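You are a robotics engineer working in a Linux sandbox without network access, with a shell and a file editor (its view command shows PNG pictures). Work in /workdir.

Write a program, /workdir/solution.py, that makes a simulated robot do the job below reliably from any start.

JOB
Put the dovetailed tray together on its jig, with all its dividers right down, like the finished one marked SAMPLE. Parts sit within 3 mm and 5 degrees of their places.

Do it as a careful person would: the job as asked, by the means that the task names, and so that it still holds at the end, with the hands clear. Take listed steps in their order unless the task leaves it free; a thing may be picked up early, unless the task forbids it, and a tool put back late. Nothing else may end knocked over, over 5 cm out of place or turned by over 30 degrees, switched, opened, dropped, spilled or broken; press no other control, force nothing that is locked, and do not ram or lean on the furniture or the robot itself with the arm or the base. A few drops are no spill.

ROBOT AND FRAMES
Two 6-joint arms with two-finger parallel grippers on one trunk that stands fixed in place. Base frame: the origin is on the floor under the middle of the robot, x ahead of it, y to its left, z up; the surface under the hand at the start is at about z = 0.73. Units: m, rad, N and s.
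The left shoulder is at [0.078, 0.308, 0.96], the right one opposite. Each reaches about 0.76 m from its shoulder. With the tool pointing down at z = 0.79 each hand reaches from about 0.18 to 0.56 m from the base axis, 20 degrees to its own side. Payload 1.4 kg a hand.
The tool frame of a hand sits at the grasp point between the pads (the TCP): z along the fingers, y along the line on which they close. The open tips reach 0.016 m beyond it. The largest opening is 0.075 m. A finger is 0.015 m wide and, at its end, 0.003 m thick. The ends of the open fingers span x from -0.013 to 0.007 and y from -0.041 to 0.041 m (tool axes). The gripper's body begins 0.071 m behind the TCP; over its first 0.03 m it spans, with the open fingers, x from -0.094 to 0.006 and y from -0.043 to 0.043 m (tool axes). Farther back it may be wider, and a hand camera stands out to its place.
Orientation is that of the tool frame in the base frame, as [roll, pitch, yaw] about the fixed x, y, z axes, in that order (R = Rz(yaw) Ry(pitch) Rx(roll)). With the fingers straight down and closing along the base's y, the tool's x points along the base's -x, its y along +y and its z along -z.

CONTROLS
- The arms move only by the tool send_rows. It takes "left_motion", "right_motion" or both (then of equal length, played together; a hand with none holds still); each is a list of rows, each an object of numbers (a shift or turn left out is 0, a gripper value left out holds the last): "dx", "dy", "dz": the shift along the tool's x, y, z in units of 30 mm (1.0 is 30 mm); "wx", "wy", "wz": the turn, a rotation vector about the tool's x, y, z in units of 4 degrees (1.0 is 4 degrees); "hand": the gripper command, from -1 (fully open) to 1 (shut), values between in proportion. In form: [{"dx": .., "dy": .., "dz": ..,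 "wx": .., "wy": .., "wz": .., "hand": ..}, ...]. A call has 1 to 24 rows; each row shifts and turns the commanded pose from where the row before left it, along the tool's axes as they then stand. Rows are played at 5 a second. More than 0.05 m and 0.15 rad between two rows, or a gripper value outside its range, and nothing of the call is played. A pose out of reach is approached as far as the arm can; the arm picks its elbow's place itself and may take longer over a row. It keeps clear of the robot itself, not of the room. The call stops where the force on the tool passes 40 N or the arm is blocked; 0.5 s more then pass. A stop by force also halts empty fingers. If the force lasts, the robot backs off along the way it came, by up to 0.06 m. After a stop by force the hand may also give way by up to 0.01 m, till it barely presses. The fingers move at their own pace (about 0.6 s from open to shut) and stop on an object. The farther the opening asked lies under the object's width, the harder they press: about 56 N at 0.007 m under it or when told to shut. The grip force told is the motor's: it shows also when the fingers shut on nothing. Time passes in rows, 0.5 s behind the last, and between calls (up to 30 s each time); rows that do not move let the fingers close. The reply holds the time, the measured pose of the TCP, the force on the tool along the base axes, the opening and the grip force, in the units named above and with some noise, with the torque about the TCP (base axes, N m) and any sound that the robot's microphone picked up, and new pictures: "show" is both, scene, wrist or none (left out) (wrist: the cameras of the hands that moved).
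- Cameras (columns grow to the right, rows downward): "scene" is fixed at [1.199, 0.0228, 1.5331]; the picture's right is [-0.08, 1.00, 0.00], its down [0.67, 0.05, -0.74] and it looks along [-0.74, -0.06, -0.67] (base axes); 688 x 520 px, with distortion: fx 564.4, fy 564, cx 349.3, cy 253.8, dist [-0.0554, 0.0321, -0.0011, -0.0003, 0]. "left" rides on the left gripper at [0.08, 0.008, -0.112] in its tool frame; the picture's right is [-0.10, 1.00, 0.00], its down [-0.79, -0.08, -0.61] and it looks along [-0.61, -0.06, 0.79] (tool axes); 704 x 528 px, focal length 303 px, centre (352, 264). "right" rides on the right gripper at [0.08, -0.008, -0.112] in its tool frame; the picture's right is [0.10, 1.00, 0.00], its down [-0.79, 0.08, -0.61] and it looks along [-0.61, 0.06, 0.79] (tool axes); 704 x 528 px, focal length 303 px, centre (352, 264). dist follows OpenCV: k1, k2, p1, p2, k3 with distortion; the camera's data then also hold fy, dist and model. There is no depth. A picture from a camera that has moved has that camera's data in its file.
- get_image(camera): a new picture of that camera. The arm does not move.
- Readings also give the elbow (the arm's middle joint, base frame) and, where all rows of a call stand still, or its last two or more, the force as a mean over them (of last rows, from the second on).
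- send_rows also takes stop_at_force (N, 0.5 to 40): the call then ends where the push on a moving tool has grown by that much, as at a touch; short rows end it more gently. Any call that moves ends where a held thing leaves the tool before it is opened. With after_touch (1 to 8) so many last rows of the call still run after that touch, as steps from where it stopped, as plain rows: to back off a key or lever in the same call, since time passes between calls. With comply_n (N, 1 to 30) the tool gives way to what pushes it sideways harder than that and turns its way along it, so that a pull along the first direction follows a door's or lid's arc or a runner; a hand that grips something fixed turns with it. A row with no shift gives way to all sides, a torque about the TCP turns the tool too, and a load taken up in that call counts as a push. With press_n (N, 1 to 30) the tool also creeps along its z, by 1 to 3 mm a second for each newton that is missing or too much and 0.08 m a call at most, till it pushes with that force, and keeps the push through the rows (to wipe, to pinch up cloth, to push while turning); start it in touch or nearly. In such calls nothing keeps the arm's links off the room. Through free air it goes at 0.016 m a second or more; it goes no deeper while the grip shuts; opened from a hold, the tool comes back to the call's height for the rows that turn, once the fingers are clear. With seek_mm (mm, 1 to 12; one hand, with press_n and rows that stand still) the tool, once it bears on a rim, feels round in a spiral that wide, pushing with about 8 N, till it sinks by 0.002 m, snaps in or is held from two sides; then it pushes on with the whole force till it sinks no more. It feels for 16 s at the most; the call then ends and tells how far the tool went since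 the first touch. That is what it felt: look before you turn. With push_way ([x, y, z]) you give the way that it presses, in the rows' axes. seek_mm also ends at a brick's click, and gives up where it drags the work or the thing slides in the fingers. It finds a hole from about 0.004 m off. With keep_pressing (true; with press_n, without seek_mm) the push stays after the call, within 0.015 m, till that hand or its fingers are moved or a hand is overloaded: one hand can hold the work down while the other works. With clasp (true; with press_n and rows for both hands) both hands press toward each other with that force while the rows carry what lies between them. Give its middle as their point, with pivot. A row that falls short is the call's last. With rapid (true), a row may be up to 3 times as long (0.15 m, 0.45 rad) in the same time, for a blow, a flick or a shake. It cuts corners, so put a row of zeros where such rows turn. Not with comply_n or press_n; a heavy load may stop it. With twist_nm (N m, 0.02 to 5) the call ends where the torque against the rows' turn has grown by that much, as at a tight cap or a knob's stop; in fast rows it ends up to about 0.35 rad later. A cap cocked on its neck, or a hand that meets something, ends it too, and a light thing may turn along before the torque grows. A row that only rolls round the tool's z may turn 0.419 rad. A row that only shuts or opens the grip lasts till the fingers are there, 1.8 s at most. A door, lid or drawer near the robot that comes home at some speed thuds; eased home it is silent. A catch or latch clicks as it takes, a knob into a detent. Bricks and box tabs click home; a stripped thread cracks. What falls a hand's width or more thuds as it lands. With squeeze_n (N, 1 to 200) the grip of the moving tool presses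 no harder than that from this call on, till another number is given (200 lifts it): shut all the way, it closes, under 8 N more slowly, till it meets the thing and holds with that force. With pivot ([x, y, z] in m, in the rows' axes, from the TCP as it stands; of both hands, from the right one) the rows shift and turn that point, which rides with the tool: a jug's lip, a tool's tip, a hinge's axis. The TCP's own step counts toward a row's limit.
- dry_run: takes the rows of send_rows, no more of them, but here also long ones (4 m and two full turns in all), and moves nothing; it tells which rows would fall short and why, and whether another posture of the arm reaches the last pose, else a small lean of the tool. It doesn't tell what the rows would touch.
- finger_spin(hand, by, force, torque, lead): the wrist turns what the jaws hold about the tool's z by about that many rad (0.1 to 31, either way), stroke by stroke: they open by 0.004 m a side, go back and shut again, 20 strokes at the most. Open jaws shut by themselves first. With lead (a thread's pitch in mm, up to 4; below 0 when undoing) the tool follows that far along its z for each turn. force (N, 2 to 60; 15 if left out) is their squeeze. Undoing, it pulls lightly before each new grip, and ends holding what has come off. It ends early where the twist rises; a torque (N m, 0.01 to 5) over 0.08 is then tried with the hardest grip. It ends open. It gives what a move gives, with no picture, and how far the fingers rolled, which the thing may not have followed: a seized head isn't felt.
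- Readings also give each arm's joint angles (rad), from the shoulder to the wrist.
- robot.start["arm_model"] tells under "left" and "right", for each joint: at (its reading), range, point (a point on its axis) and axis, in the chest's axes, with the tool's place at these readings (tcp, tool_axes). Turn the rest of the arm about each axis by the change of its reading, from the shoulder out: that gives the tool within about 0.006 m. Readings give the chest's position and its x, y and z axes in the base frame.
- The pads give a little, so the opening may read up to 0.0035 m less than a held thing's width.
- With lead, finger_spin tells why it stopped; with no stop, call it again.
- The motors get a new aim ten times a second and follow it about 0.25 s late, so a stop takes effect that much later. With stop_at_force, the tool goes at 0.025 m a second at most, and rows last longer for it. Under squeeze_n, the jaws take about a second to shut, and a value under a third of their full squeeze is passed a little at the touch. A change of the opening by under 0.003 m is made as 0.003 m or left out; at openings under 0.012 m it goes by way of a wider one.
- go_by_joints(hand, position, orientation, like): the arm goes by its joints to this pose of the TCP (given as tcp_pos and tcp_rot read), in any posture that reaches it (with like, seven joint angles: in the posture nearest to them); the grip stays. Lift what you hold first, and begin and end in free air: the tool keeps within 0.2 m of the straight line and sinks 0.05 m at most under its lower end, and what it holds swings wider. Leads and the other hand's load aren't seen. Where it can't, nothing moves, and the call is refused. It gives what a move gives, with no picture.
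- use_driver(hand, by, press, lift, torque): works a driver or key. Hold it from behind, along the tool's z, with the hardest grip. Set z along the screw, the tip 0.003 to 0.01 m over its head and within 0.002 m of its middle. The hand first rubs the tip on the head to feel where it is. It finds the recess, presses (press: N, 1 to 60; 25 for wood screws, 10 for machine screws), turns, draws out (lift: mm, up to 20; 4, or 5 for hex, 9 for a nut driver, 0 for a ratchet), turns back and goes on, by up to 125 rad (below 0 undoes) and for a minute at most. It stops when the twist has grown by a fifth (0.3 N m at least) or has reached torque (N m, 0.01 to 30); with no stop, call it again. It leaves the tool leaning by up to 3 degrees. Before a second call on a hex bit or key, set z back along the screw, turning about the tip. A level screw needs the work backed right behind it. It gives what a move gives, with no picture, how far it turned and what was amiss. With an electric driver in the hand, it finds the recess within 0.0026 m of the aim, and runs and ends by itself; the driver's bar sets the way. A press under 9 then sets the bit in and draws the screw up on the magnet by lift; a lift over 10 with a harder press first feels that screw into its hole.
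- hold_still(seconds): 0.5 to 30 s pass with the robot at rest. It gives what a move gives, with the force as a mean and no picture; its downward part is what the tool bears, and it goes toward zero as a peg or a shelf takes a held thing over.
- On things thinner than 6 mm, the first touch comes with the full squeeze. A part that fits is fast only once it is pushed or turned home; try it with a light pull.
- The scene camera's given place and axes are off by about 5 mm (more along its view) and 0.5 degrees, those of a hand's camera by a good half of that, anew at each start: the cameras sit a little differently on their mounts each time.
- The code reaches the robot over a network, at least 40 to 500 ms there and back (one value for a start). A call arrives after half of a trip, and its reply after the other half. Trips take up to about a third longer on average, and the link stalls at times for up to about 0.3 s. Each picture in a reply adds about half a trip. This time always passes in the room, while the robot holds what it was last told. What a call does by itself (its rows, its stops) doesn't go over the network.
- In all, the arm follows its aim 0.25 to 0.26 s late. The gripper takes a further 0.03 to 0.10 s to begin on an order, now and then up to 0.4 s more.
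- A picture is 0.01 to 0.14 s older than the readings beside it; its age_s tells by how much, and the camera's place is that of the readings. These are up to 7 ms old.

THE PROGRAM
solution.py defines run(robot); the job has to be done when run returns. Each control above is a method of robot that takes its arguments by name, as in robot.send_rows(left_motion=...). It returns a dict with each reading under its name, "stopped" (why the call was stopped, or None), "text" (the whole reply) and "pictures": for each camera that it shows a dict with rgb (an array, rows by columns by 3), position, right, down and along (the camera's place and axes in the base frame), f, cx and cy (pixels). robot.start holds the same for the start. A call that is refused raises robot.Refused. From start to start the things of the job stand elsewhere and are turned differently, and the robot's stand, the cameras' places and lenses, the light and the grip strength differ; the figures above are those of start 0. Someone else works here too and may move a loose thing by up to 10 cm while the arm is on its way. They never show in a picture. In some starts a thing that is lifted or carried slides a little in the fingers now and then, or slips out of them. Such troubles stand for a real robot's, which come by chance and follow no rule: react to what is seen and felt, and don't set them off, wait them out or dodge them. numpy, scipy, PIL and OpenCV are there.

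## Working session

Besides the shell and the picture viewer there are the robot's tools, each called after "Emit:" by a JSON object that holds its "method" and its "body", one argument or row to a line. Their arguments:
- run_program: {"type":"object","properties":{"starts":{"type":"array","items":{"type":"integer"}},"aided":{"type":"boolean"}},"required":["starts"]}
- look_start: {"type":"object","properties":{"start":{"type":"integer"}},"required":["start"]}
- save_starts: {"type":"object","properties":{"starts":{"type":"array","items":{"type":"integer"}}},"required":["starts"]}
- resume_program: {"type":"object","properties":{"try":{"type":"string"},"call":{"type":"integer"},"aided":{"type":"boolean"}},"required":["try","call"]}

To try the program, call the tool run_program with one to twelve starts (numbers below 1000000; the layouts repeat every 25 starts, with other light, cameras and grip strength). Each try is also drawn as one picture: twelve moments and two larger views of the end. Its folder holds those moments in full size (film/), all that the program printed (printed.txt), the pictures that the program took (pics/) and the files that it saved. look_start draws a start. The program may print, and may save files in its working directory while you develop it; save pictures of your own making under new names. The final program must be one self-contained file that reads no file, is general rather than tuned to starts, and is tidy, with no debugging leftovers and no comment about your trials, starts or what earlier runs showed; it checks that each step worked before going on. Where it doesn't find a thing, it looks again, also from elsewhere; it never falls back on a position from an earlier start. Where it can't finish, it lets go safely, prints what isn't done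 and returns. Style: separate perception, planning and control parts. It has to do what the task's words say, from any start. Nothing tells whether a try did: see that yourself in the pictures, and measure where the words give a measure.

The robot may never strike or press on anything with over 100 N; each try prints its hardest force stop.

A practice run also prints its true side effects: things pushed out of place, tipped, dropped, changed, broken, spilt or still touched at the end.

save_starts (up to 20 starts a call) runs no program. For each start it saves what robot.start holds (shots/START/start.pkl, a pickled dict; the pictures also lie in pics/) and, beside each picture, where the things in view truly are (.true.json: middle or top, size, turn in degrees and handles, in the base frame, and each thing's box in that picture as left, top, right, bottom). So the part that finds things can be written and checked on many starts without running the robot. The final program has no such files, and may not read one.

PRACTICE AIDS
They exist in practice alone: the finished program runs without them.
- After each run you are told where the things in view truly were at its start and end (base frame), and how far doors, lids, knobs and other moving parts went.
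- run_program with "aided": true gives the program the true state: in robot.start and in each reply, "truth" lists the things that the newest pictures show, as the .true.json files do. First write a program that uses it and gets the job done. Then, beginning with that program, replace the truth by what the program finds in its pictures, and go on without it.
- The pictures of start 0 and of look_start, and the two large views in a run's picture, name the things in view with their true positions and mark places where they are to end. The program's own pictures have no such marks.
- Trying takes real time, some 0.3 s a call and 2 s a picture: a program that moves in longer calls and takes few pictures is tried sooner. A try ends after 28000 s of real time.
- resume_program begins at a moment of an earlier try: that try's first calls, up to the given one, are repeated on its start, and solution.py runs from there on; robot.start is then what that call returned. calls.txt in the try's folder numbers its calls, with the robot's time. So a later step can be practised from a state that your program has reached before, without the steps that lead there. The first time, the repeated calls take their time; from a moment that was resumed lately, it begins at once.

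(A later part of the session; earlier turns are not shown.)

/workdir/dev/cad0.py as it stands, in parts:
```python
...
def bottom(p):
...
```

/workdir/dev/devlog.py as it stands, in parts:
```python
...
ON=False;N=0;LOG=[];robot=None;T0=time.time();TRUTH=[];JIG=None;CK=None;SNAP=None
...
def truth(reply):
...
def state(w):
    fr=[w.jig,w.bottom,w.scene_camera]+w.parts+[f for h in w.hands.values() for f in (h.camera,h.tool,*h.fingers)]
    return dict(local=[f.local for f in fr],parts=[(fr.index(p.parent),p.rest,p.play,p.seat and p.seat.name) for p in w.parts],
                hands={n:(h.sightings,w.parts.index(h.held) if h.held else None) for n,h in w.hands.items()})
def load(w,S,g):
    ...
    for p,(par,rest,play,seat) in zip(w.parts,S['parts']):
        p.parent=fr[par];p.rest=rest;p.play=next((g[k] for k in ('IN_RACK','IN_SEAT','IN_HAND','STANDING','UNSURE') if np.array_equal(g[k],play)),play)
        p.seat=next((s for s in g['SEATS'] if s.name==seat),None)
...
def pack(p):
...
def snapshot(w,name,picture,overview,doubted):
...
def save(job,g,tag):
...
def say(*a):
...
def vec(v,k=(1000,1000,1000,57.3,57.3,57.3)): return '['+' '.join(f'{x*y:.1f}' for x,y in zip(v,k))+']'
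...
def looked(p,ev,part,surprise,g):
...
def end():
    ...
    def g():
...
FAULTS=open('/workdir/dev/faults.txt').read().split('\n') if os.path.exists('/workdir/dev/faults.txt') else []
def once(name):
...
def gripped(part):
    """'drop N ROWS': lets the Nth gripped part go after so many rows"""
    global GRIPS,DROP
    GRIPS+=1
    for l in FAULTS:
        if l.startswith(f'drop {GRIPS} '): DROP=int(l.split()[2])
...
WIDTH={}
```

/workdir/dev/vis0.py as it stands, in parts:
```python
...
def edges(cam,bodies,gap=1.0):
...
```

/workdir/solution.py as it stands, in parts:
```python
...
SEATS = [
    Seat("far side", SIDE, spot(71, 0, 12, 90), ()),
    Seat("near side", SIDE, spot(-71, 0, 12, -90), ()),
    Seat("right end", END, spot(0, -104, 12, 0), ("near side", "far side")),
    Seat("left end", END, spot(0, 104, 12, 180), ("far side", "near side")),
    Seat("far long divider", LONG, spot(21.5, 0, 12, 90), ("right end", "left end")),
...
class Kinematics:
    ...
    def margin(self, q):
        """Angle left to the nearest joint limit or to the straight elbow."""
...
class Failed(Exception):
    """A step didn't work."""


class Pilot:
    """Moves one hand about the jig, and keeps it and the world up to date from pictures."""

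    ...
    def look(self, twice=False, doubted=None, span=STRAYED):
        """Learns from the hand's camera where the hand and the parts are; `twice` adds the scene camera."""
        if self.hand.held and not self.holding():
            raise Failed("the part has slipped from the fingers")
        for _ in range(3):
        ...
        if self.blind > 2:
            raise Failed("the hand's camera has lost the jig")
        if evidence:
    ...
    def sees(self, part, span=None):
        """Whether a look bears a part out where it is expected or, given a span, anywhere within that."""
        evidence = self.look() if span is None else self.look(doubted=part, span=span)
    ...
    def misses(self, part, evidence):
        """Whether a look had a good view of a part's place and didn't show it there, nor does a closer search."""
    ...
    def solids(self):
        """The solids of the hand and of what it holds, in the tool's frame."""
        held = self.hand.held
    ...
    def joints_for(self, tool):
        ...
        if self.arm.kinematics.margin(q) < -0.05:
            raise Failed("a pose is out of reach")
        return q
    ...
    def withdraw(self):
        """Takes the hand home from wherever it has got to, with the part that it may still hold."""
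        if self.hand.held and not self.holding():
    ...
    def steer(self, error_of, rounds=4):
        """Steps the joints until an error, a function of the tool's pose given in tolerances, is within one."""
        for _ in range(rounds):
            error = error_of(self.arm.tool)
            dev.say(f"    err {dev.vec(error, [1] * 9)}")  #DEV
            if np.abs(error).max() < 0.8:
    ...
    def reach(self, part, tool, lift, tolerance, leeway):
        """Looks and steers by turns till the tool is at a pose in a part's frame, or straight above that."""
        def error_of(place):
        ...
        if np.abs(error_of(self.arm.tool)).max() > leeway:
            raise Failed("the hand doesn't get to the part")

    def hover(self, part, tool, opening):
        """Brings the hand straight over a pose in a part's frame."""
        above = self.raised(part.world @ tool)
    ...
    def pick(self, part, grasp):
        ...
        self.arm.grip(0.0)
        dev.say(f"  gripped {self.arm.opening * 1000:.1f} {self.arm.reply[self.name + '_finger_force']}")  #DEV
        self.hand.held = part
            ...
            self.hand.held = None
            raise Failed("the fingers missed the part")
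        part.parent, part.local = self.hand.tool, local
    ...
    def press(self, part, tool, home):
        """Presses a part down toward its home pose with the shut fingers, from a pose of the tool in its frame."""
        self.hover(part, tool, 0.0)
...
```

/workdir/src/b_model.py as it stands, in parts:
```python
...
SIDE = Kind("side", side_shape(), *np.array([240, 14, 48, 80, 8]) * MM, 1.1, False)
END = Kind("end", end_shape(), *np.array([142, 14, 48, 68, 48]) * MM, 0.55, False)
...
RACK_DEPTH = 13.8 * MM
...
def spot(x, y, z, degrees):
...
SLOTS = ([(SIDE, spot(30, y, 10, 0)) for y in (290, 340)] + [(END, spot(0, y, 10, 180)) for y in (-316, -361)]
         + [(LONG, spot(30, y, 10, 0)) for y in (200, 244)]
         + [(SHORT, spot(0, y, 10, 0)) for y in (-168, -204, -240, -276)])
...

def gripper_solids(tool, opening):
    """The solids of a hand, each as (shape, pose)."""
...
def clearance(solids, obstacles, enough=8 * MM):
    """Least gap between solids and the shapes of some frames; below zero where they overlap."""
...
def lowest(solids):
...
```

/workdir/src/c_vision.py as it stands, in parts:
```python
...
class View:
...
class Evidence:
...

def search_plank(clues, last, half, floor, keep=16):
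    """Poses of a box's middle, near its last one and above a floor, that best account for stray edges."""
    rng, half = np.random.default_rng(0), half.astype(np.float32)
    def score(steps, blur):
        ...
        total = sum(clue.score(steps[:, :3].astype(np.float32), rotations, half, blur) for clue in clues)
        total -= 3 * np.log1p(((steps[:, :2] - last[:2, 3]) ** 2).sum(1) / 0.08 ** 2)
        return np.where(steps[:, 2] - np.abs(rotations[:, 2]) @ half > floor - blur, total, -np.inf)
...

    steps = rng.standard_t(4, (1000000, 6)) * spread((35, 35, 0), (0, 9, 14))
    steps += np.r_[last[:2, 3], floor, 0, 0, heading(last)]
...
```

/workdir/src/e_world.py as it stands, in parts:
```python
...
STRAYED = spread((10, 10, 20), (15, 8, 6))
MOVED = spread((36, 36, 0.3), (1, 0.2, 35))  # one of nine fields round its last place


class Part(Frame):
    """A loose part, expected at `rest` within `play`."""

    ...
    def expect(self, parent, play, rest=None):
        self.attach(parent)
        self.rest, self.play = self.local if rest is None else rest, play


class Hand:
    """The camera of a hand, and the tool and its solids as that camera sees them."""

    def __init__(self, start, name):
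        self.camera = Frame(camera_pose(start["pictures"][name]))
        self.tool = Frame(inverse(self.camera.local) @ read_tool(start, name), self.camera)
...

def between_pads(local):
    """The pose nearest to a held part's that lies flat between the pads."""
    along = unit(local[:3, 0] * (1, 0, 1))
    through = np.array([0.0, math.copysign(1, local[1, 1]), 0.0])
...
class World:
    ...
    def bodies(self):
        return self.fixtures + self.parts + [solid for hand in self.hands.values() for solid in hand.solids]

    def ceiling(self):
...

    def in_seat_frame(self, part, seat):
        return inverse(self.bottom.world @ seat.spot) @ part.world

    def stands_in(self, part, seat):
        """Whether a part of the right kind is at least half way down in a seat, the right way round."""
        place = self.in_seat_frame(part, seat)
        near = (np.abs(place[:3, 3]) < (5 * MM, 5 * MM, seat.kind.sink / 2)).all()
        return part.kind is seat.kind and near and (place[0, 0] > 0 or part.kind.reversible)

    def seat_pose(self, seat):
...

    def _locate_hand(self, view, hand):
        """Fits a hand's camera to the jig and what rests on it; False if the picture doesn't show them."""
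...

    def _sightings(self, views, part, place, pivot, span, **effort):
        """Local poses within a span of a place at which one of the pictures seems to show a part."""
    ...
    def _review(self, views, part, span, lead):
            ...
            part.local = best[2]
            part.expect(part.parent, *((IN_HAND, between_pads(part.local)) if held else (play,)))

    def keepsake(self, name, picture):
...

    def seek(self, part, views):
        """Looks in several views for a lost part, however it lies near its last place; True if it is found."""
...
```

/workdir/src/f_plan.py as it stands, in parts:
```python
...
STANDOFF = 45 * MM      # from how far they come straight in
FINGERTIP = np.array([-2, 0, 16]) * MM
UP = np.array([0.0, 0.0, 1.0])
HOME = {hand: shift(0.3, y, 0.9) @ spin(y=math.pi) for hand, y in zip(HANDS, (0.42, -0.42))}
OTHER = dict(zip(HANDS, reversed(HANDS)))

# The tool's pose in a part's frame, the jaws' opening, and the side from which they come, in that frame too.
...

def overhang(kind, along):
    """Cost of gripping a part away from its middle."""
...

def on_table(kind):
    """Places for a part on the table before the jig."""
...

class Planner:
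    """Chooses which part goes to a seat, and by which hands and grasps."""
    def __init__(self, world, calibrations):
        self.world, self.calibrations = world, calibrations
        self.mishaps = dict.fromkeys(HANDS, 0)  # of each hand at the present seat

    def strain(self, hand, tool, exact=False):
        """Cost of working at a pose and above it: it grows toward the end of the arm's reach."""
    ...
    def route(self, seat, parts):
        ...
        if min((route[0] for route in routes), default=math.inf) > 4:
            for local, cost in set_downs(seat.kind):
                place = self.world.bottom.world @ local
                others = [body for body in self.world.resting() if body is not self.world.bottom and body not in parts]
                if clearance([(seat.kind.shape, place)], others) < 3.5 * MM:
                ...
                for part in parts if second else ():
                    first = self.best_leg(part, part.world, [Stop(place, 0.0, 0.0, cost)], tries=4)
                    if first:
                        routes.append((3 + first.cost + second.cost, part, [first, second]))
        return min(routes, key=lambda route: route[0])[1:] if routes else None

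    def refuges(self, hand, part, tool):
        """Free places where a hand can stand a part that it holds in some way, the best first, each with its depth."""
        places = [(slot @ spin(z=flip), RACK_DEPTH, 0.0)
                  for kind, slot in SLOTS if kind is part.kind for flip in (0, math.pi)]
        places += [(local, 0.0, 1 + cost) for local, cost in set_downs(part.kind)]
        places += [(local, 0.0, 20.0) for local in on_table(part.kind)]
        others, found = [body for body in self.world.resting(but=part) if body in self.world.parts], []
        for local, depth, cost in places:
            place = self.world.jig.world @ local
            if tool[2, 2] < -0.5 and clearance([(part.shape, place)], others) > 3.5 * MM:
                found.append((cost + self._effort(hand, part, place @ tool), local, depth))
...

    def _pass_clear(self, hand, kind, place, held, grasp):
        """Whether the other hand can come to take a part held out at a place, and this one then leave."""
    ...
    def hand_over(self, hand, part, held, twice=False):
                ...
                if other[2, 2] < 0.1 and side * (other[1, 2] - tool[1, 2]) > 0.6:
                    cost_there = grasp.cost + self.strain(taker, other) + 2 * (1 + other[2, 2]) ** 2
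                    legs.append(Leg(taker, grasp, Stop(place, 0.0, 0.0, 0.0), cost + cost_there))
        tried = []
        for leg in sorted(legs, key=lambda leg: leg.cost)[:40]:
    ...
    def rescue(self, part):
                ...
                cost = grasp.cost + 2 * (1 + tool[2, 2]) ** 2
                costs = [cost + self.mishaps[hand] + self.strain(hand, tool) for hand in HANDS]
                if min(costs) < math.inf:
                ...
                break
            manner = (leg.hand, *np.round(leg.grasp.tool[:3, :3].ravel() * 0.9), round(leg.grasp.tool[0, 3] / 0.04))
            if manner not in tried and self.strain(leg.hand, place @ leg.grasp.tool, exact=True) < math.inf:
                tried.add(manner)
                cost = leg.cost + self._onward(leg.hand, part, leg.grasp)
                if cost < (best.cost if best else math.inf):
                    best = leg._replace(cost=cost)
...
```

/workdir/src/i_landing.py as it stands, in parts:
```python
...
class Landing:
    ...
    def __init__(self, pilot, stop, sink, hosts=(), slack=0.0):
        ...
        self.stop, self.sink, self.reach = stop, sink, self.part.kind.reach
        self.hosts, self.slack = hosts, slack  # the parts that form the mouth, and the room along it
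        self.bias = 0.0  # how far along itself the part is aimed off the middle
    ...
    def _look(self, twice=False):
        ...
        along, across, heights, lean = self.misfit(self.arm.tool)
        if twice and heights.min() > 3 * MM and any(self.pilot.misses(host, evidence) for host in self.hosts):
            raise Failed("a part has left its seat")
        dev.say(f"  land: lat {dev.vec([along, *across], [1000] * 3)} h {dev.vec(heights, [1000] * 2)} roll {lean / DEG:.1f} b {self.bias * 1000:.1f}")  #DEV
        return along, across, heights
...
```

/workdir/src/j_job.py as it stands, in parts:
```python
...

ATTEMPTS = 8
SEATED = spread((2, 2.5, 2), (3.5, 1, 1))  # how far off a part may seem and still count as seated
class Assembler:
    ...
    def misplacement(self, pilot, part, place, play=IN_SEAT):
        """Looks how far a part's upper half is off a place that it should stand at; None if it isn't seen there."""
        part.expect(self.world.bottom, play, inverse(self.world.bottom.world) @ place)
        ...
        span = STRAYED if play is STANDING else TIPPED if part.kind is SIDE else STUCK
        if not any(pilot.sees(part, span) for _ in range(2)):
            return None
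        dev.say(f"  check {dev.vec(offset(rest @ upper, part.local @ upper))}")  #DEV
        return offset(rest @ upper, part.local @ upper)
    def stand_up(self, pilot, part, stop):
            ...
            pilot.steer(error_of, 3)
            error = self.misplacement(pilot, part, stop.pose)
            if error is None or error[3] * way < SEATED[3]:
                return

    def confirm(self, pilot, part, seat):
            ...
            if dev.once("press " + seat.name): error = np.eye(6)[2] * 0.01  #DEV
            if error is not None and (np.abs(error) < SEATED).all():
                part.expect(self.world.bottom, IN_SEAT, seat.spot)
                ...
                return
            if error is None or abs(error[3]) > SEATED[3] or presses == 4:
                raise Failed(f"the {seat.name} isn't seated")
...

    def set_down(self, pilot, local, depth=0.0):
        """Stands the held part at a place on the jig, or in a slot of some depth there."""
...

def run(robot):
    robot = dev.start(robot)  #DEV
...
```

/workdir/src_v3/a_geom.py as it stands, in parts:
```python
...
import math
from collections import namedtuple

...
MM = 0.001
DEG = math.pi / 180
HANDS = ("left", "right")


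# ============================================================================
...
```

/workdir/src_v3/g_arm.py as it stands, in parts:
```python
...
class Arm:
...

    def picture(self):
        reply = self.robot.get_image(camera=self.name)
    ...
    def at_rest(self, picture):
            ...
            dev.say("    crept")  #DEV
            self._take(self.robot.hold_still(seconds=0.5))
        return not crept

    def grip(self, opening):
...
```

```bash
cd /workdir && python - <<'EOF'
import re
def sub(f,a,b,n=1):
    t=open(f).read(); assert t.count(a)>=1,(f,a); assert n==0 or t.count(a)==n,(f,a,t.count(a)); open(f,'w').write(t.replace(a,b))
# ---- model: berths
f='src/f_plan.py'; t=open(f).read()
i=t.index('def on_table(kind):'); j=t.index('class Planner:')
open(f,'w').write(t[:i]+t[j:])
sub('src/b_model.py','''def gripper_solids(tool, opening):''','''# A place where a part stands safely till it is gripped anew, how deep it sinks in there, and a cost.
Berth = namedtuple("Berth", "spot depth cost")


def berths(kind):
    """The racks' slots, places on the tray's bottom, and places on the table before the jig."""
    found = [Berth(slot @ spin(z=flip), RACK_DEPTH, 0.0) for fits, slot in SLOTS if fits is kind for flip in (0, math.pi)]
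    if kind is SIDE:  # across a near corner of the bottom, with the tenons hanging free
        for sign, degrees, flip in itertools.product((-1, 1), (35, 45, 55, 65), (0, 180)):
            c, s = math.cos(degrees * DEG), math.sin(degrees * DEG)
            place = spot(55 * c - 4 * s - 89, sign * (131 - 55 * s + 4 * c), 12, sign * degrees + flip)
            found.append(Berth(place, 0.0, 1.0))
    for degrees in (60, 90, 120, -60, -90, -120):
        if kind is END:
            found.append(Berth(spot(-10, 0, 12, degrees), 0.0, 1.0))
        found.append(Berth(spot(-165, 0, -20 - kind.shape.low[2] / MM, degrees), 0.0, 1.5 if kind is END else 20.0))
    return found


def gripper_solids(tool, opening):''')
sub('src/f_plan.py','''            for local, cost in set_downs(seat.kind):
                place = self.world.bottom.world @ local
''','''            for berth in [berth for berth in berths(seat.kind) if not berth.depth and berth.cost < 2]:
                place = self.world.bottom.world @ berth.spot
''')
sub('src/f_plan.py','[Stop(place, 0.0, 0.0, cost)], tries=4)','[Stop(place, 0.0, 0.0, berth.cost)], tries=4)')
sub('src/f_plan.py','routes.append((3 + first.cost','routes.append((2 + first.cost')
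t=open('src/f_plan.py').read()
i=t.index('    def refuges('); j=t.index('    def _pass_clear(')
t=t[:i]+'''    def refuges(self, hand, part, tool):
        """Free berths where a hand can stand a part, the best first, given its tool's pose in the part's frame."""
        others, found = [body for body in self.world.resting(but=part) if body in self.world.parts], []
        for berth in berths(part.kind) if tool[2, 2] < -0.5 else ():
            place = self.world.jig.world @ berth.spot
            if clearance([(part.shape, place)], others) > 3.5 * MM:
                found.append((berth.cost + self._effort(hand, part, place @ tool), berth))
        return [berth for cost, berth in sorted(found, key=lambda refuge: refuge[0]) if cost < math.inf]

'''+t[j:]
open('src/f_plan.py','w').write(t)
sub('src/f_plan.py','''        self.mishaps = dict.fromkeys(HANDS, 0)  # of each hand at the present seat
''','''        self.mishaps = Counter()  # of each hand, and of each manner of gripping, at the present step
''')
sub('src/a_geom.py','from collections import namedtuple','from collections import Counter, namedtuple')
sub('src/f_plan.py','''def overhang(kind, along):''','''def manner(leg):
    """What legs that grip a part in much the same way have in common."""
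    return leg.hand, *np.round(leg.grasp.tool[:3, :3].ravel() * 0.9), round(leg.grasp.tool[0, 3] / 0.04)


def overhang(kind, along):''')
sub('src/f_plan.py','''            manner = (leg.hand, *np.round(leg.grasp.tool[:3, :3].ravel() * 0.9), round(leg.grasp.tool[0, 3] / 0.04))
            if manner not in tried and self.strain(leg.hand, place @ leg.grasp.tool, exact=True) < math.inf:
                tried.add(manner)
                cost = leg.cost + self._onward(leg.hand, part, leg.grasp)
''','''            if manner(leg) not in tried and self.strain(leg.hand, place @ leg.grasp.tool, exact=True) < math.inf:
                tried.add(manner(leg))
                cost = leg.cost + 1.5 * self.mishaps[manner(leg)] + self._onward(leg.hand, part, leg.grasp)
''')
sub('src/f_plan.py','costs = [cost + self.mishaps[hand] + self.strain(hand, tool) for hand in HANDS]','costs = [cost + self.strain(hand, tool) for hand in HANDS]')
sub('src/f_plan.py','''OTHER = dict(zip(HANDS, reversed(HANDS)))
''','')
sub('src/a_geom.py','''HANDS = ("left", "right")
''','''HANDS = ("left", "right")
OTHER = dict(zip(HANDS, reversed(HANDS)))
''')
# ---- vision
sub('src/c_vision.py','''def search_plank(clues, last, half, floor, keep=16):
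    """Poses of a box's middle, near its last one and above a floor, that best account for stray edges."""''','''def search_plank(clues, last, half, floor, width, keep=16):
    """Poses of a box's middle above a floor that best account for stray edges; `width` widens the search."""''')
sub('src/c_vision.py','.sum(1) / 0.08 ** 2)','.sum(1) / (0.08 * width) ** 2)')
sub('src/c_vision.py','* spread((35, 35, 0), (0, 9, 14))','* spread((35, 35, 0), (0, 9, 14)) * width')
# ---- world
f='src/e_world.py'
sub(f,'''MOVED = spread((36, 36, 0.3), (1, 0.2, 35))  # one of nine fields round its last place
''','''BERTHED = spread((25, 6, 3), (6, 3, 6))  # how far off a berth a part still counts as standing there
''')
sub(f,'''    """A loose part, expected at `rest` within `play`."""''','''    """A loose part, expected at `rest` within `play`. One that is lost has no parent and keeps its last pose."""''')
sub(f,'''        self.rest, self.play = self.local if rest is None else rest, play

''','''        self.rest, self.play = self.local if rest is None else rest, play

    def hold(self, tool):
        """Expects the part to stay in a hand."""
        self.attach(tool)
        self.expect(tool, UNSURE if edgewise(self.local) else IN_HAND, between_pads(self.local))

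''')
sub(f,'''def between_pads(local):
    """The pose nearest to a held part's that lies flat between the pads."""
''','''def edgewise(local):
    """Whether a part at a pose in a hand is held by its edges instead of its faces."""
    return abs(local[1, 2]) > abs(local[1, 1])


def between_pads(local):
    """The pose nearest to a held part's that lies flat between the pads, if it is held by its faces."""
    if edgewise(local):
        return local
''')
sub(f,'''        return self.fixtures + self.parts + [solid for hand in self.hands.values() for solid in hand.solids]
''','''        solids = [solid for hand in self.hands.values() for solid in hand.solids]
        return self.fixtures + [part for part in self.parts if part.parent] + solids
''')
sub(f,'''    def in_seat_frame(self, part, seat):''','''    def lose(self, part):
        """Gives up knowing where a part is, unless a hand or later parts hold it."""
        if part.rides_on(self.jig) and not self.pinned(part):
            part.seat = None
            part.attach(None)

    def berthed(self, part):
        place = inverse(self.jig.world) @ part.world
        return any((np.abs(offset(berth.spot, place)) < BERTHED).all() for berth in berths(part.kind))

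    def strays(self):
        """The parts that lie about, the highest first."""
        found = [part for part in self.parts if part.rides_on(self.jig) and not part.seat and not self.berthed(part)]
        return sorted(found, key=lambda part: -apply(part.world, part.shape.corners)[:, 2].mean())

    def in_seat_frame(self, part, seat):''')
t=open(f).read()
i=t.index('    def _locate_hand('); j=t.index('    def _sightings(')
t=t[:i]+'''    def _locate_hand(self, view, name):
        """Fits a hand's camera to the jig, what rests on it, and a part held out to it; False if they don't show."""
        hand, other = self.hands[name], self.hands[OTHER[name]]
        bodies, expected = self.bodies(), hand.camera.local
        marks = self.resting() + ([other.held, *other.fingers] if other.held else [])

        def fit_from(guess, reaches):
            hand.camera.local = guess
            evidence = fit([view], bodies, {hand.camera: (expected, spread(10, 3))}, reaches, marks)
            return evidence.support(*marks) * evidence.amount(*marks) ** 0.2, evidence, hand.camera.local

        fits = [fit_from(expected, (8, 5, 3))]
        if fits[0][1].support(*marks) < GOOD or hand.sightings < 2:
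            hand.camera.local = expected
            wrist = hand.tool.world @ shift(-0.04, 0, -0.2)
            span = spread(12, 8) if hand.sightings < 2 else spread(8, 3)
            fits += [fit_from(inverse(move) @ expected, (7, 5, 3, 2))
                     for move in search(view, view.outline(bodies, marks), wrist, span, tries=8000, keep=3)]
        _, evidence, found = max(fits, key=lambda candidate: candidate[0])
        seen = evidence.support(*marks) > POOR and evidence.amount(*marks) > 25
        hand.camera.local = found if seen else expected
        hand.sightings += seen
        if not seen: dev.seen("", [view], evidence, "lost")  #DEV
        return seen

'''+t[j:]
open(f,'w').write(t)
sub(f,'''            part.expect(part.parent, *((IN_HAND, between_pads(part.local)) if held else (play,)))
''','''            if held:
                part.hold(part.parent)
            else:
                part.expect(part.parent, play)
''')
t=open(f).read()
i=t.index('    def seek('); 
t=t[:i]+'''    def seek(self, part, views, failures):
        """Looks in several views for a lost part, however it lies; the wider and the less strictly, the more failures."""
        kind, others = part.kind, self.resting()
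        middle, last = shift(z=kind.height / 2), part.world
        clues = [Clues(view, others, np.r_[last[:2, 3], TABLE_HEIGHT + 0.05]) for view in views]

        def weigh(place, reaches):
            part.put(place)
            evidence = fit(views, others + [part], {part: (part.local, spread(8, 12))}, reaches, [part])
            solid = [(part.shape, part.world)]
            gap = min(clearance(solid, others), lowest(solid) - TABLE_HEIGHT)
            doubt = 6 * max(0.0, abs(gap) / MM - 1.5)  # it neither floats nor lies inside something
            return evidence.merit(part) - doubt, evidence.support(part), part.world

        def best(candidates, count):
            return sorted(candidates, key=lambda candidate: -candidate[0])[:count]

        half = np.array([kind.length, kind.thickness, kind.height]) / 2
        places = [place @ inverse(middle) for place in search_plank(clues, last, half, TABLE_HEIGHT, 1.7 ** failures)]
        found = [weigh(place, (6, 4)) for place in [last] + places]
        dev.say("    first", [f"{m:.0f}/{s:.2f}" for m, s, _ in best(found, 16)])  #DEV
        flips = [middle @ spin(*axis) @ inverse(middle) for axis in np.eye(4)[:, :3] * math.pi]
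        found = [weigh(place @ flip, (5, 3, 2)) for _, _, place in best(found, 4) for flip in flips]
        dev.say("    flips", [f"{m:.0f}/{s:.2f}" for m, s, _ in found])  #DEV
        merit, support, place = weigh(best(found, 1)[0][2], (4, 3, 2, 2))
        dev.say(f"  !! seek {part.kind.name} {merit:.1f}/{support:.2f}", dev.vec(offset(last, place)))  #DEV
        dev.sought(self, part, views, others, globals())  #DEV
        if merit > 40 and support > max(FAIR, GOOD - 0.1 * failures):
            part.put(place @ flips[1] if kind is END and place[2, 2] < 0 else place)
            part.expect(self.bottom, UNSURE)
        else:
            part.put(last)

    def track(self, name, picture, overview=None, doubted=None, span=STRAYED):
        """Updates a hand's true pose and the parts in view; None if the picture doesn't show the jig.

        An overview from the scene camera adds a second sight of the held part, or of a doubted one,
        which is looked for within a span.
        """
        hand = self.hands[name]
        views, expected = [View(picture, hand.camera)], hand.camera.local
        if not self._locate_hand(views[0], name):
            return None
        part = doubted or hand.held
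        if overview and self.overseen:
            views.append(View(overview, self.scene_camera, 3.0, [part]))
        if doubted:
            self._review(views, part, span, 0.08)
        elif overview:
            self._review(views, part, STRAYED if edgewise(part.local) else SLID, 0.15)
        beliefs = {part: (part.rest, part.play) for part in self.parts if part.parent}
        beliefs[self.bottom] = (np.eye(4), spread((0.5, 0.5, 0.05), (0.03, 0.03, 0.2)))
        beliefs[hand.camera] = (expected, spread(10, 3))
        evidence = fit(views, self.bodies(), beliefs, (3, 2, 2))
        dev.seen(name, views, evidence, "")  #DEV
        return evidence
'''
open(f,'w').write(t)
# ---- arm
sub('src/g_arm.py','''            self._take(self.robot.hold_still(seconds=0.5))
        return not crept
''','''            self.wait()
        return not crept
''')
sub('src/g_arm.py','''    def picture(self):''','''    def wait(self):
        self._take(self.robot.hold_still(seconds=0.5))

    def picture(self):''')
EOF
```

```text
(no output)
```

```bash
cd /workdir && cat > src/h_pilot.py <<'EOF'
from g_arm import *


# ============================================================================
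# Control: moving a hand by sight
# ============================================================================

class Failed(Exception):
    """A step didn't work."""


class Pilot:
    """Moves one hand about the jig, and keeps it and the world up to date from pictures."""

    def __init__(self, robot, world, name):
        self.robot, self.world, self.name = robot, world, name
        self.arm, self.hand = Arm(robot, name), world.hands[name]
        self.side = 1 if name == "left" else -1
        self.home = self.arm.kinematics.inverse(HOME[name])
        self.parked, self.blind = False, 0
        self.partner = self.picture = self.grasp = None

    def update(self):
        for pilot in (self, self.partner):
            pilot.hand.move(pilot.arm.tool, pilot.arm.opening)

    def overview(self):
        reply = self.robot.get_image(camera="scene")
        dev.truth(reply)  #DEV
        return reply["pictures"]["scene"]

    def look(self, twice=False, doubted=None, span=STRAYED):
        """Learns from the hand's camera where the hand and the parts are; `twice` adds the scene camera."""
        if self.hand.held and not self.holding():
            raise Failed("the part has slipped from the fingers")
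        for _ in range(3):
            overview = self.overview() if twice or doubted else None
            self.picture = self.arm.picture()
            if self.arm.at_rest(self.picture):
                break
        self.update()
        before = self.arm.tool  #DEV
        dev.snapshot(self.world, self.name, self.picture, overview, doubted)  #DEV
        evidence = self.world.track(self.name, self.picture, overview, doubted, span)
        self.blind = 0 if evidence else self.blind + 1
        if self.blind > 2:
            raise Failed("the hand's camera has lost the jig")
        if evidence:
            self.arm.calibration.add(self.arm.q, self.hand.tool.world)
            dev.looked(self, evidence, doubted or self.hand.held or self.partner.hand.held or dev.FOCUS, offset(before, self.hand.tool.world), globals())  #DEV
        return evidence

    def sees(self, part, span=None):
        """Whether a look bears a part out where it is expected or, given a span, anywhere within that."""
        evidence = self.look() if span is None else self.look(doubted=part, span=span)
        return bool(evidence) and evidence.support(part) > POOR

    def insist(self, part, *spans):
        """Looks for a part within one span after another, and gives it up as lost if no look shows it."""
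        if not any(self.sees(part, span) for span in spans):
            self.world.lose(part)
            raise Failed(f"a {part.kind.name} isn't where it should be")

    def solids(self):
        """The solids of the hand and of what it holds, in the tool's frame."""
        held = self.hand.held
        return gripper_solids(np.eye(4), self.arm.opening) + ([(held.shape, held.local)] if held else [])

    def raised(self, tool):
        """The pose straight above one at which the hand and its load clear everything on the table."""
        low = lowest([(shape, tool @ place) for shape, place in self.solids()])
        return shift(z=max(0.0, self.world.ceiling() - low)) @ tool

    def joints_for(self, tool):
        q = self.arm.calibration.inverse(tool)
        if self.arm.kinematics.margin(q) < -0.05:
            raise Failed("a pose is out of reach")
        return q

    def slide(self, tool, pace=8 * MM, free=True, push=()):
        self.arm.follow(self.arm.line_to(self.joints_for(tool), pace), free=free, push=push)

    def rise(self, free=True):
        self.arm.follow(self.arm.line_to(self.arm.calibration.inverse(self.raised(self.arm.tool))), free=free)

    def swing(self, goal, opening=None):
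        self.parked = False
        self.arm.follow(self.arm.arc_to(goal, self.solids(), self.world.ceiling()), opening)

    def travel(self, tool, opening=None):
        self.partner.park()
        self.swing(self.joints_for(tool), opening)

    def park(self):
        if not self.parked:
            self.swing(self.home)
            self.parked = True

    def withdraw(self):
        """Takes the hand home from wherever it has got to, with the part that it may still hold."""
        self.arm.wait()
        part = self.hand.held
        if part and not self.holding():
            self.release()
            self.world.lose(part)
        if not self.parked:
            if not self.hand.held:
                self.arm.grip(min(OPEN, max(self.arm.opening + 6 * MM, 20 * MM)))
            self.rise(free=False)
            self.park()
        self.arm.jump(self.home)
        self.blind = 0

    def steer(self, error_of, rounds=4):
        """Steps the joints until an error, a function of the tool's pose given in tolerances, is within one."""
        for _ in range(rounds):
            error = error_of(self.arm.tool)
            dev.say(f"    err {dev.vec(error, [1] * 9)}")  #DEV
            if np.abs(error).max() < 0.8:
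                return
            self.arm.step(self.arm.correction(error_of))

    def reach(self, part, tool, lift, tolerance, leeway):
        """Looks and steers by turns till the tool is at a pose in a part's frame, or straight above that."""
        dev.FOCUS = part  #DEV
        for _ in range(3):
            if lift:
                self.insist(part, None, STRAYED)
            else:
                self.look()
            goal = shift(z=lift) @ (upright(part.world) if self.world.berthed(part) else part.world) @ tool
            if np.abs(offset(goal, self.arm.tool) / tolerance).max() < 1:
                break
            self.steer(lambda place: offset(goal, place) / tolerance)
        dev.say(f"    aligned {dev.vec(offset(goal, self.arm.tool))}"); dev.FOCUS = None  #DEV
        if np.abs(offset(goal, self.arm.tool) / tolerance).max() > leeway:
            raise Failed("the hand doesn't get to the part")

    def hover(self, part, tool, opening):
        """Brings the hand straight over a pose in a part's frame."""
        above = self.raised(part.world @ tool)
        self.travel(above, opening)
        self.reach(part, tool, max(1 * MM, above[2, 3] - (part.world @ tool)[2, 3]), spread((12, 6, 12), (3, 4, 3)), 2)

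    def fits(self, kind, local):
        """Whether the jaws stand as wide as a part of some kind is at a pose in the hand."""
        return -3.5 * MM < self.arm.opening - (kind.height if edgewise(local) else kind.thickness) < 2 * MM

    def holding(self):
        return self.fits(self.hand.held.kind, self.hand.held.local)

    def seize(self, part, grasp, halts):
        """Comes in on a part, with a look at each of some distances from a grasp, and grips it."""
        for distance in halts:
            self.slide(part.world @ backed_off(grasp, distance))
            self.reach(part, backed_off(grasp, distance), 0.0, spread((4, 2, 4), (2, 2, 2)), 3)
        self.slide(part.world @ grasp.tool, 5 * MM if halts else 8 * MM, free=not halts)
        self.reach(part, grasp.tool, 0.0, spread((2.5, 2, 1.5 if halts else 2.5), (1.5, 2, 1.2)), 3)
        local = between_pads(inverse(self.arm.tool) @ part.world)
        self.arm.grip(0.0)
        dev.say(f"  gripped {self.arm.opening * 1000:.1f} {self.arm.reply[self.name + '_finger_force']}")  #DEV
        if not self.fits(part.kind, local):
            self.arm.grip(grasp.opening)
            raise Failed("the fingers missed the part")
        self.hand.held, self.grasp = part, grasp
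        part.parent, part.local = self.hand.tool, local
        part.hold(self.hand.tool)
        self.arm.burden = [(np.array([0, 0, part.kind.weight]), apply(local, (0, 0, part.kind.height / 2)))]

    def pick(self, part, grasp):
        """Grips a part and lifts it clear; a stray is approached step by step."""
        halts = () if self.world.berthed(part) else HALTS
        self.hover(part, backed_off(grasp, max(halts, default=0.0)), grasp.opening)
        self.seize(part, grasp, halts)
        dev.gripped(part); dev.WIDTH[self.name] = lambda: self.arm.opening  #DEV
        self.rise(free=False)
        self.look(twice=True)

    def back_out(self, grasp):
        """Opens the jaws, draws them off a part that the other hand holds, and goes home."""
        self.hand.held, self.arm.burden = None, []
        self.arm.grip(grasp.opening)
        clear = self.arm.tool @ inverse(grasp.tool) @ backed_off(grasp)
        self.arm.follow(self.arm.line_to(self.arm.calibration.inverse(clear)), free=False)
        self.park()

    def take_over(self, grasp, place):
        """Has the other hand hold its part out at a place, and takes it from there."""
        giver, part = self.partner, self.partner.hand.held
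        giver.travel(place @ inverse(part.local))
        giver.look(twice=True)
        self.swing(self.joints_for(part.world @ backed_off(grasp, STANDOFF + 15 * MM)), grasp.opening)
        try:
            self.insist(part, None, STRAYED)
            self.seize(part, grasp, HALTS)
        except (Failed, Interrupted):
            self.back_out(grasp)
            raise
        giver.back_out(giver.grasp)
        self.look(twice=True)

    def release(self):
        part, self.arm.burden = self.hand.held, []
        opening = (part.kind.height if edgewise(part.local) else part.kind.thickness) + RELEASE_ROOM
        self.update()
        part.expect(self.world.bottom, UNSURE)
        self.hand.held = None
        self.arm.grip(opening)

    def lay_down(self):
        """Lowers the held part onto the table below the hand's home, and lets it lie as it may."""
        part = self.hand.held
        self.withdraw()
        if self.hand.held:
            self.parked = False
            low = lowest([(shape, self.arm.tool @ place) for shape, place in self.solids()])
            self.slide(shift(z=TABLE_HEIGHT - 3 * MM - low) @ self.arm.tool, free=False)
            self.release()
            self.world.lose(part)
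            self.withdraw()

    def press(self, part, tool, home):
        """Presses a part down toward its home pose with the shut fingers, from a pose of the tool in its frame."""
        self.hover(part, tool, 0.0)
        self.slide(shift(z=6 * MM) @ part.world @ tool)
        self.reach(part, tool, 6 * MM, spread((3, 1.2, 4), (3, 4, 3)), 2)
        rest = max(0.0, part.world[2, 3] - home[2, 3] - 12 * MM)
        self.slide(shift(z=rest) @ home @ tool, 3 * MM, False, [(np.array([0, 0, 0 if rest else -4.0]), FINGERTIP)])
        self.rise(free=False)
        self.arm.grip(part.kind.thickness + JAW_ROOM)
EOF
python - <<'EOF'
def sub(f,a,b,n=1):
    t=open(f).read(); assert t.count(a)>=1,(f,a); assert n==0 or t.count(a)==n,(f,a,t.count(a)); open(f,'w').write(t.replace(a,b))
sub('/workdir/src/f_plan.py','''FINGERTIP =''','''HALTS = (STANDOFF, 22 * MM)
FINGERTIP =''')
sub('/workdir/src/i_landing.py','''        if twice and heights.min() > 3 * MM and any(self.pilot.misses(host, evidence) for host in self.hosts):
            raise Failed("a part has left its seat")
''','''        for host in self.hosts if twice and evidence and heights.min() > 3 * MM else ():
            if evidence.amount(host) > 50 and evidence.support(host) < FAIR:
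                self.pilot.insist(host, TIPPED)
''')
sub('/workdir/src/i_landing.py','# the parts that form the mouth, and the room along it','# the parts round the mouth that may fall over, and the room along it')
f='/workdir/src/j_job.py'
sub(f,'ATTEMPTS = 8','ATTEMPTS = 20')
sub(f,'''that it should stand at; None if it isn't seen there."""''','''that it should stand at."""''')
sub(f,'''        if not any(pilot.sees(part, span) for _ in range(2)):
            return None
''','''        pilot.insist(part, span, span)
''')
sub(f,'''            error = self.misplacement(pilot, part, stop.pose)
            if error is None or error[3] * way < SEATED[3]:
                return
''','''            if self.misplacement(pilot, part, stop.pose)[3] * way < SEATED[3]:
                return
''')
sub(f,'if error is not None and (np.abs(error) < SEATED).all():','if (np.abs(error) < SEATED).all():')
sub(f,'if error is None or abs(error[3]) > SEATED[3] or presses == 4:','if abs(error[3]) > SEATED[3] or presses == 4:')
t=open(f).read()
i=t.index('    def set_down('); j=t.index('def run(robot):')
t=t[:i]+'''    def set_down(self, pilot, berth):
        """Stands the held part in a berth."""
        part, place = pilot.hand.held, self.world.jig.world @ berth.spot
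        Landing(pilot, lambda: Stop(place, 0.0, 0.0, 0.0), berth.depth, slack=berth.depth).run()
        pilot.release()
        pilot.rise()
        self.misplacement(pilot, part, upright(part.world, place[2, 3]), STANDING)
        if not self.world.berthed(part):
            raise Failed(f"the {part.kind.name} doesn't stand where it was put")

    def insert(self, pilot, seat, stop):
        """Puts the held part into a seat."""
        part = pilot.hand.held
        flip = spin(z=0 if (inverse(stop.pose) @ self.world.seat_pose(seat))[0, 0] > 0 else math.pi)
        hosts = [host for host in map(self.world.seated, seat.hosts) if not self.world.pinned(host)]
        landing = Landing(pilot, lambda: stop._replace(pose=self.world.seat_pose(seat) @ flip), seat.kind.sink, hosts)
        landing.run()
        pilot.release()
        if abs(stop.lean) > SEATED[3]:
            if self.misplacement(pilot, part, landing.stop().pose)[3] * math.copysign(1, stop.lean) > SEATED[3]:
                self.stand_up(pilot, part, landing.stop())
        pilot.rise()
        self.confirm(pilot, part, seat)

    def fill(self, seat):
        """Brings a part to a seat; one that has already been moved comes first."""
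        parts = [part for part in self.world.parts if part.kind is seat.kind and not part.seat]
        moved = [part for part in parts if part.parent is not self.world.jig]
        route = moved and self.planner.route(seat, moved) or self.planner.route(seat, parts)
        if not route:
            raise Failed(f"no hand can bring the {seat.name}")
        part, legs = route
        for leg in legs:
            dev.say(f"== {seat.name if leg is legs[-1] else 'set down'} {leg.hand} cost {leg.cost:.1f} grasp {dev.vec(offset(np.eye(4), leg.grasp.tool))} lean {leg.stop.lean / DEG:.0f} short {leg.stop.short}")  #DEV
            pilot = self.pilots[leg.hand]
            self.planner.mishaps[leg.hand] += 1
            pilot.pick(part, leg.grasp)
            if dev.once("fail " + seat.name): raise Failed("injected")  #DEV
            if leg is legs[-1]:
                self.insert(pilot, seat, leg.stop)
            else:
                self.set_down(pilot, Berth(inverse(self.world.jig.world) @ leg.stop.pose, 0.0, 0.0))
            self.planner.mishaps[leg.hand] -= 1
        self.planner.mishaps.clear()

    def overlook(self, pilot, point, yaw=0.0):
        """Sends a hand to look down on a point."""
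        pilot.travel(pilot.raised(self.planner.lookout(pilot.name, point, pilot.side * yaw)), 0.04)
        return pilot.look()

    def nearest(self, point):
        return self.pilots["left" if point[1] > 0 else "right"]

    def search(self):
        """Looks for the lost parts with the scene camera and with both hands, from ever more sides."""
        for part in [part for part in self.world.parts if not part.parent]:
            for pilot in self.pilots.values():
                pilot.park()
            point = part.world[:3, 3]
            views = [View(pilot.overview(), self.world.scene_camera, 3.0)] if self.world.overseen else []
            for failures, yaw in enumerate((0, 55 * DEG, -55 * DEG)):
                for pilot in (self.nearest(point).partner, self.nearest(point)):
                    with contextlib.suppress(Failed):
                        if self.overlook(pilot, point, yaw):
                            views.append(self.world.keepsake(pilot.name, pilot.picture))
                self.world.seek(part, views, failures)
                if part.parent:
                    break

    def survey(self):
        """Looks over the tray and the racks, finds every part that has left its place, and checks those in seats."""
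        self.search()
        points = apply(self.world.jig.world, [(0, y, 0) for y in (-0.26, 0, 0.26)])
        known = [part for part in self.world.parts if part.parent]
        closest = [np.linalg.norm(points - part.world[:3, 3], axis=1).argmin() for part in known]
        doubted = []
        for i in sorted(set(closest)):
            evidence = self.overlook(self.nearest(points[i]), points[i])
            for part in itertools.compress(known, np.equal(closest, i)) if evidence else ():
                dev.say(f"    survey {part.kind.name} {evidence.support(part):.2f}/{evidence.amount(part):.0f}")  #DEV
                if evidence.support(part) < POOR and evidence.amount(part) > 20:
                    doubted.append(part)
        for part in doubted:
            self.world.lose(part)
        self.search()
        for seat, part in itertools.product(SEATS, self.world.parts):
            if part.seat is seat and part in doubted or self.world.awaits(seat, part):
                with contextlib.suppress(Failed):
                    self.overlook(self.nearest(part.world[:3, 3]), part.world[:3, 3])
                    self.confirm(self.nearest(part.world[:3, 3]), part, seat)

    def stow(self, pilot):
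        """Stands the held part in a free berth, passing it from hand to hand till it is held by its top."""
        part = pilot.hand.held
        for _ in range(3):
            held = pilot.grasp._replace(tool=inverse(part.local))
            refuges = self.planner.refuges(pilot.name, part, held.tool)
            if refuges:
                berth = refuges[self.planner.mishaps["berth"] % len(refuges)]
                dev.say("== put back", pilot.name, "cost", dev.vec(offset(np.eye(4), berth.spot)))  #DEV
                self.planner.mishaps["berth"] += 1
                self.set_down(pilot, berth)
                self.planner.mishaps["berth"] -= 1
                return
            leg = self.planner.hand_over(pilot.name, part, held) or self.planner.hand_over(pilot.name, part, held, True)
            if not leg:
                break
            dev.say("== hand over", leg.hand, "cost", f"{leg.cost:.1f}", dev.vec(offset(np.eye(4), leg.grasp.tool)), dev.vec(offset(np.eye(4), leg.stop.pose)))  #DEV
            pilot = pilot.partner
            self.planner.mishaps[manner(leg)] += 1
            pilot.take_over(leg.grasp, leg.stop.pose)
            self.planner.mishaps[manner(leg)] -= 1
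        dev.say("== lay down", pilot.name)  #DEV
        pilot.lay_down()

    def rescue(self, strays):
        """Picks up the first of some stray parts that a hand can get at, and stows it."""
        for part in strays:
            leg = self.planner.rescue(part)
            if leg:
                dev.say("== rescue", part.kind.name, leg.hand, "cost", f"{leg.cost:.1f}", dev.vec(offset(np.eye(4), leg.grasp.tool)), leg.grasp.opening, dev.vec(offset(self.world.jig.world, part.world)))  #DEV
                self.planner.mishaps[manner(leg)] += 1
                self.pilots[leg.hand].pick(part, leg.grasp)
                self.stow(self.pilots[leg.hand])
                self.planner.mishaps[manner(leg)] -= 1
                return
        raise Failed(f"no hand can get at the fallen {strays[0].kind.name}")

    def recover(self):
        """Empties the hands, finds all the parts, and stands up those that lie about."""
        for pilot in self.pilots.values():
            pilot.withdraw()
        self.find_jig()
        for pilot in [pilot for pilot in self.pilots.values() if pilot.hand.held]:
            self.stow(pilot)
        for _ in self.world.parts:
            self.survey()
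            if self.world.strays():
                self.rescue(self.world.strays())
            elif all(part.parent for part in self.world.parts):
                return
            else:
                raise Failed("a part is lost")
        raise Failed("the parts don't stay where they are put")

    def work(self):
        for attempt in range(ATTEMPTS):
            try:
                if not self.prepared:
                    self.prepare()
                elif attempt:
                    self.recover()
                for seat in self.world.vacant():
                    dev.save(self, globals(), SEATS.index(seat))  #DEV
                    self.fill(seat)
                    if dev.once("stop " + seat.name): return  #DEV
                self.survey()
                if not self.world.vacant():
                    return
            except self.troubles as trouble:
                print(f"Trouble: {trouble}")
                dev.say("  !! trouble", trouble)  #DEV

    def leave(self):
        """Ends with both hands empty and clear of the jig."""
        for pilot in self.pilots.values():
            with contextlib.suppress(*self.troubles):
                pilot.lay_down()


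'''+t[j:]
open(f,'w').write(t)
sub('/workdir/src/e_world.py','''    def stands_in(self, part, seat):
        """Whether a part of the right kind is at least half way down in a seat, the right way round."""
        place = self.in_seat_frame(part, seat)
        near = (np.abs(place[:3, 3]) < (5 * MM, 5 * MM, seat.kind.sink / 2)).all()
        return part.kind is seat.kind and near and (place[0, 0] > 0 or part.kind.reversible)
''','''    def awaits(self, seat, part):
        """Whether a seat is due to be filled, and a stray part is already in its mouth the right way round."""
        if part not in self.strays() or seat not in self.vacant() or not part.kind is seat.kind is self.vacant()[0].kind:
            return False
        place = self.in_seat_frame(part, seat)
        near = (np.abs(place[:3, 3]) < (5 * MM, 5 * MM, seat.kind.sink - 4 * MM)).all()
        return near and place[2, 2] > 0.98 and (place[0, 0] > 0 or part.kind.reversible)
''')
sub('/workdir/src/f_plan.py','''                    cost_there = grasp.cost + self.strain(taker, other) + 2 * (1 + other[2, 2]) ** 2
                    legs.append(Leg(taker, grasp, Stop(place, 0.0, 0.0, 0.0), cost + cost_there))
''','''                    leg = Leg(taker, grasp, Stop(place, 0.0, 0.0, 0.0), cost + grasp.cost + self.mishaps[manner(taker, grasp)])
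                    legs.append(leg._replace(cost=leg.cost + self.strain(taker, other) + 2 * (1 + other[2, 2]) ** 2))
''')
sub('/workdir/src/f_plan.py','''def manner(leg):
    """What legs that grip a part in much the same way have in common."""
    return leg.hand, *np.round(leg.grasp.tool[:3, :3].ravel() * 0.9), round(leg.grasp.tool[0, 3] / 0.04)
''','''def manner(hand, grasp):
    """What grips that are much alike have in common."""
    return hand, *np.round(grasp.tool[:3, :3].ravel() * 0.9), round(grasp.tool[0, 3] / 0.04)
''')
sub('/workdir/src/f_plan.py','manner(leg)','manner(leg.hand, leg.grasp)',0)
sub(f,'manner(leg)','manner(leg.hand, leg.grasp)',0)
# dev
d='/workdir/dev/devlog.py'
sub(d,"parts=[(fr.index(p.parent),","parts=[(fr.index(p.parent) if p.parent else None,")
sub(d,"p.parent=fr[par];","p.parent=None if par is None else fr[par];")
open(d,'a').write('''FOCUS=None
def sought(w,part,views,others,g):
    global SNAP
    SNAP=None
    ev=g['Evidence'](views,[v.outline(others+[part],[part]) for v in views])
    if ON is True:
        pickle.dump(dict(state=state(w),part=w.parts.index(part),truth=TRUTH,jig=JIG,views=[(pack({'rgb':v.rgb})['rgb'],v.focal,v.centre,v.camera.world,v.spacing,[(f.local,) for f in v.foreground]) for v in views]),open(f'dbg/seek_{N+1:03d}.pk','wb'))
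    global LAST
    import cv2
    keep=SNAP;seen('',views,ev,'')
    e=error(w,part,TRUTH,JIG)
    say(f'  pic {N} sought','' if e is None else 'ERR '+vec(e,[1]*6))
''')
EOF
python build.py && python -m pyflakes solution.py 2>/dev/null | head; grep -n "mishaps" src/*.py
```

```text
2290 lines
src/f_plan.py:85:        self.mishaps = Counter()  # of each hand, and of each manner of gripping, at the present step
src/f_plan.py:112:            cost = self.mishaps[hand] + grasp.cost + self.strain(hand, start @ grasp.tool)
src/f_plan.py:120:            cost = self.mishaps[leg.hand] + leg.grasp.cost + leg.stop.cost
src/f_plan.py:196:                    leg = Leg(taker, grasp, Stop(place, 0.0, 0.0, 0.0), cost + grasp.cost + self.mishaps[manner(taker, grasp)])
src/f_plan.py:224:                cost = leg.cost + 1.5 * self.mishaps[manner(leg.hand, leg.grasp)] + self._onward(leg.hand, part, leg.grasp)
src/j_job.py:135:            self.planner.mishaps[leg.hand] += 1
src/j_job.py:142:            self.planner.mishaps[leg.hand] -= 1
src/j_job.py:143:        self.planner.mishaps.clear()
src/j_job.py:198:                berth = refuges[self.planner.mishaps["berth"] % len(refuges)]
src/j_job.py:200:                self.planner.mishaps["berth"] += 1
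src/j_job.py:202:                self.planner.mishaps["berth"] -= 1
src/j_job.py:209:            self.planner.mishaps[manner(leg.hand, leg.grasp)] += 1
src/j_job.py:211:            self.planner.mishaps[manner(leg.hand, leg.grasp)] -= 1
src/j_job.py:221:                self.planner.mishaps[manner(leg.hand, leg.grasp)] += 1
src/j_job.py:224:                self.planner.mishaps[manner(leg.hand, leg.grasp)] -= 1
```

```bash
cd /workdir && python - <<'EOF'
def sub(f,a,b,n=1):
    t=open(f).read(); assert t.count(a)>=1,(f,a); assert n==0 or t.count(a)==n,(f,a,t.count(a)); open(f,'w').write(t.replace(a,b))
sub('src/f_plan.py','''    def strain(self, hand, tool, exact=False):''','''    @contextlib.contextmanager
    def trying(self, choice):
        """Counts a mishap against a choice, unless the step that rests on it runs to its end."""
        self.mishaps[choice] += 1
        yield
        self.mishaps[choice] -= 1

    def strain(self, hand, tool, exact=False):''')
f='src/j_job.py'
sub(f,'''            self.planner.mishaps[leg.hand] += 1
            pilot.pick(part, leg.grasp)
            if dev.once("fail " + seat.name): raise Failed("injected")  #DEV
            if leg is legs[-1]:
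                self.insert(pilot, seat, leg.stop)
            else:
                self.set_down(pilot, Berth(inverse(self.world.jig.world) @ leg.stop.pose, 0.0, 0.0))
            self.planner.mishaps[leg.hand] -= 1
''','''            dev.pending(seat.name)  #DEV
            with self.planner.trying(leg.hand):
                pilot.pick(part, leg.grasp)
                if dev.once("fail " + seat.name): raise Failed("injected")  #DEV
                if leg is legs[-1]:
                    self.insert(pilot, seat, leg.stop)
                else:
                    self.set_down(pilot, Berth(inverse(self.world.jig.world) @ leg.stop.pose, 0.0, 0.0))
''')
sub(f,'''                self.planner.mishaps["berth"] += 1
                self.set_down(pilot, berth)
                self.planner.mishaps["berth"] -= 1
                return
''','''                with self.planner.trying("berth"):
                    self.set_down(pilot, berth)
                return
''')
sub(f,'''            self.planner.mishaps[manner(leg.hand, leg.grasp)] += 1
            pilot.take_over(leg.grasp, leg.stop.pose)
            self.planner.mishaps[manner(leg.hand, leg.grasp)] -= 1
''','''            with self.planner.trying(manner(leg.hand, leg.grasp)):
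                pilot.take_over(leg.grasp, leg.stop.pose)
''')
sub(f,'''                self.planner.mishaps[manner(leg.hand, leg.grasp)] += 1
                self.pilots[leg.hand].pick(part, leg.grasp)
                self.stow(self.pilots[leg.hand])
                self.planner.mishaps[manner(leg.hand, leg.grasp)] -= 1
''','''                with self.planner.trying(manner(leg.hand, leg.grasp)):
                    self.pilots[leg.hand].pick(part, leg.grasp)
                    self.stow(self.pilots[leg.hand])
''')
sub('src/e_world.py','''        if part not in self.strays() or seat not in self.vacant() or not part.kind is seat.kind is self.vacant()[0].kind:
            return False
''','''        if part.seat or not part.parent or self.seated(seat.name) or not part.kind is seat.kind is self.vacant()[0].kind:
            return False
''')
d='dev/devlog.py'
sub(d,'''    GRIPS+=1
''','''    global PENDING
    GRIPS+=1
    if PENDING is not None: DROP=PENDING;PENDING=None
''')
open(d,'a').write('''PENDING=None
def pending(name):
    """'dropat SEAT ROWS'"""
    global PENDING
    for l in FAULTS:
        if l.startswith(f'dropat {name} '): PENDING=int(l.split()[-1]);FAULTS.remove(l);return
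''')
EOF
python build.py; python -c "import pyflakes" ; cat > dev/faults.txt <<'EOF'
0 dropat far side 9
0 dropat right end 22
0 stop right end
1 dropat near side 20
1 dropat far long divider 10
1 stop far long divider
EOF
rm -rf dev/modes; cd dev; python d2.py 0 1 | tail -3; python d3.py 0 6
```

```text
2294 lines
    rescue legs 103 tried 1
_start208/drop_5.pkl long divider tilt 1 1s left top x=-49 tilt=28 open=26 c=0.5 cost 0.5
    rescue legs 390 tried 9
_start212/drop_5.pkl long divider tilt 98 8s right edge x=-38 tilt=0 open=60 c=0.1 cost 1.4 -> left top x=-3 tilt=14 open=26 c=0.0 ypr [-30.   0. -60.] 0.6Traceback (most recent call last):
  File "<string>", line 1, in <module>
    import pyflakes
ModuleNotFoundError: No module named 'pyflakes'
Traceback (most recent call last):
  File "/workdir/dev/d2.py", line 20, in <module>
    ok=w.seek(part,views);e,T=truth_err(w,D,part)
TypeError: World.seek() missing 1 required positional argument: 'failures'
```

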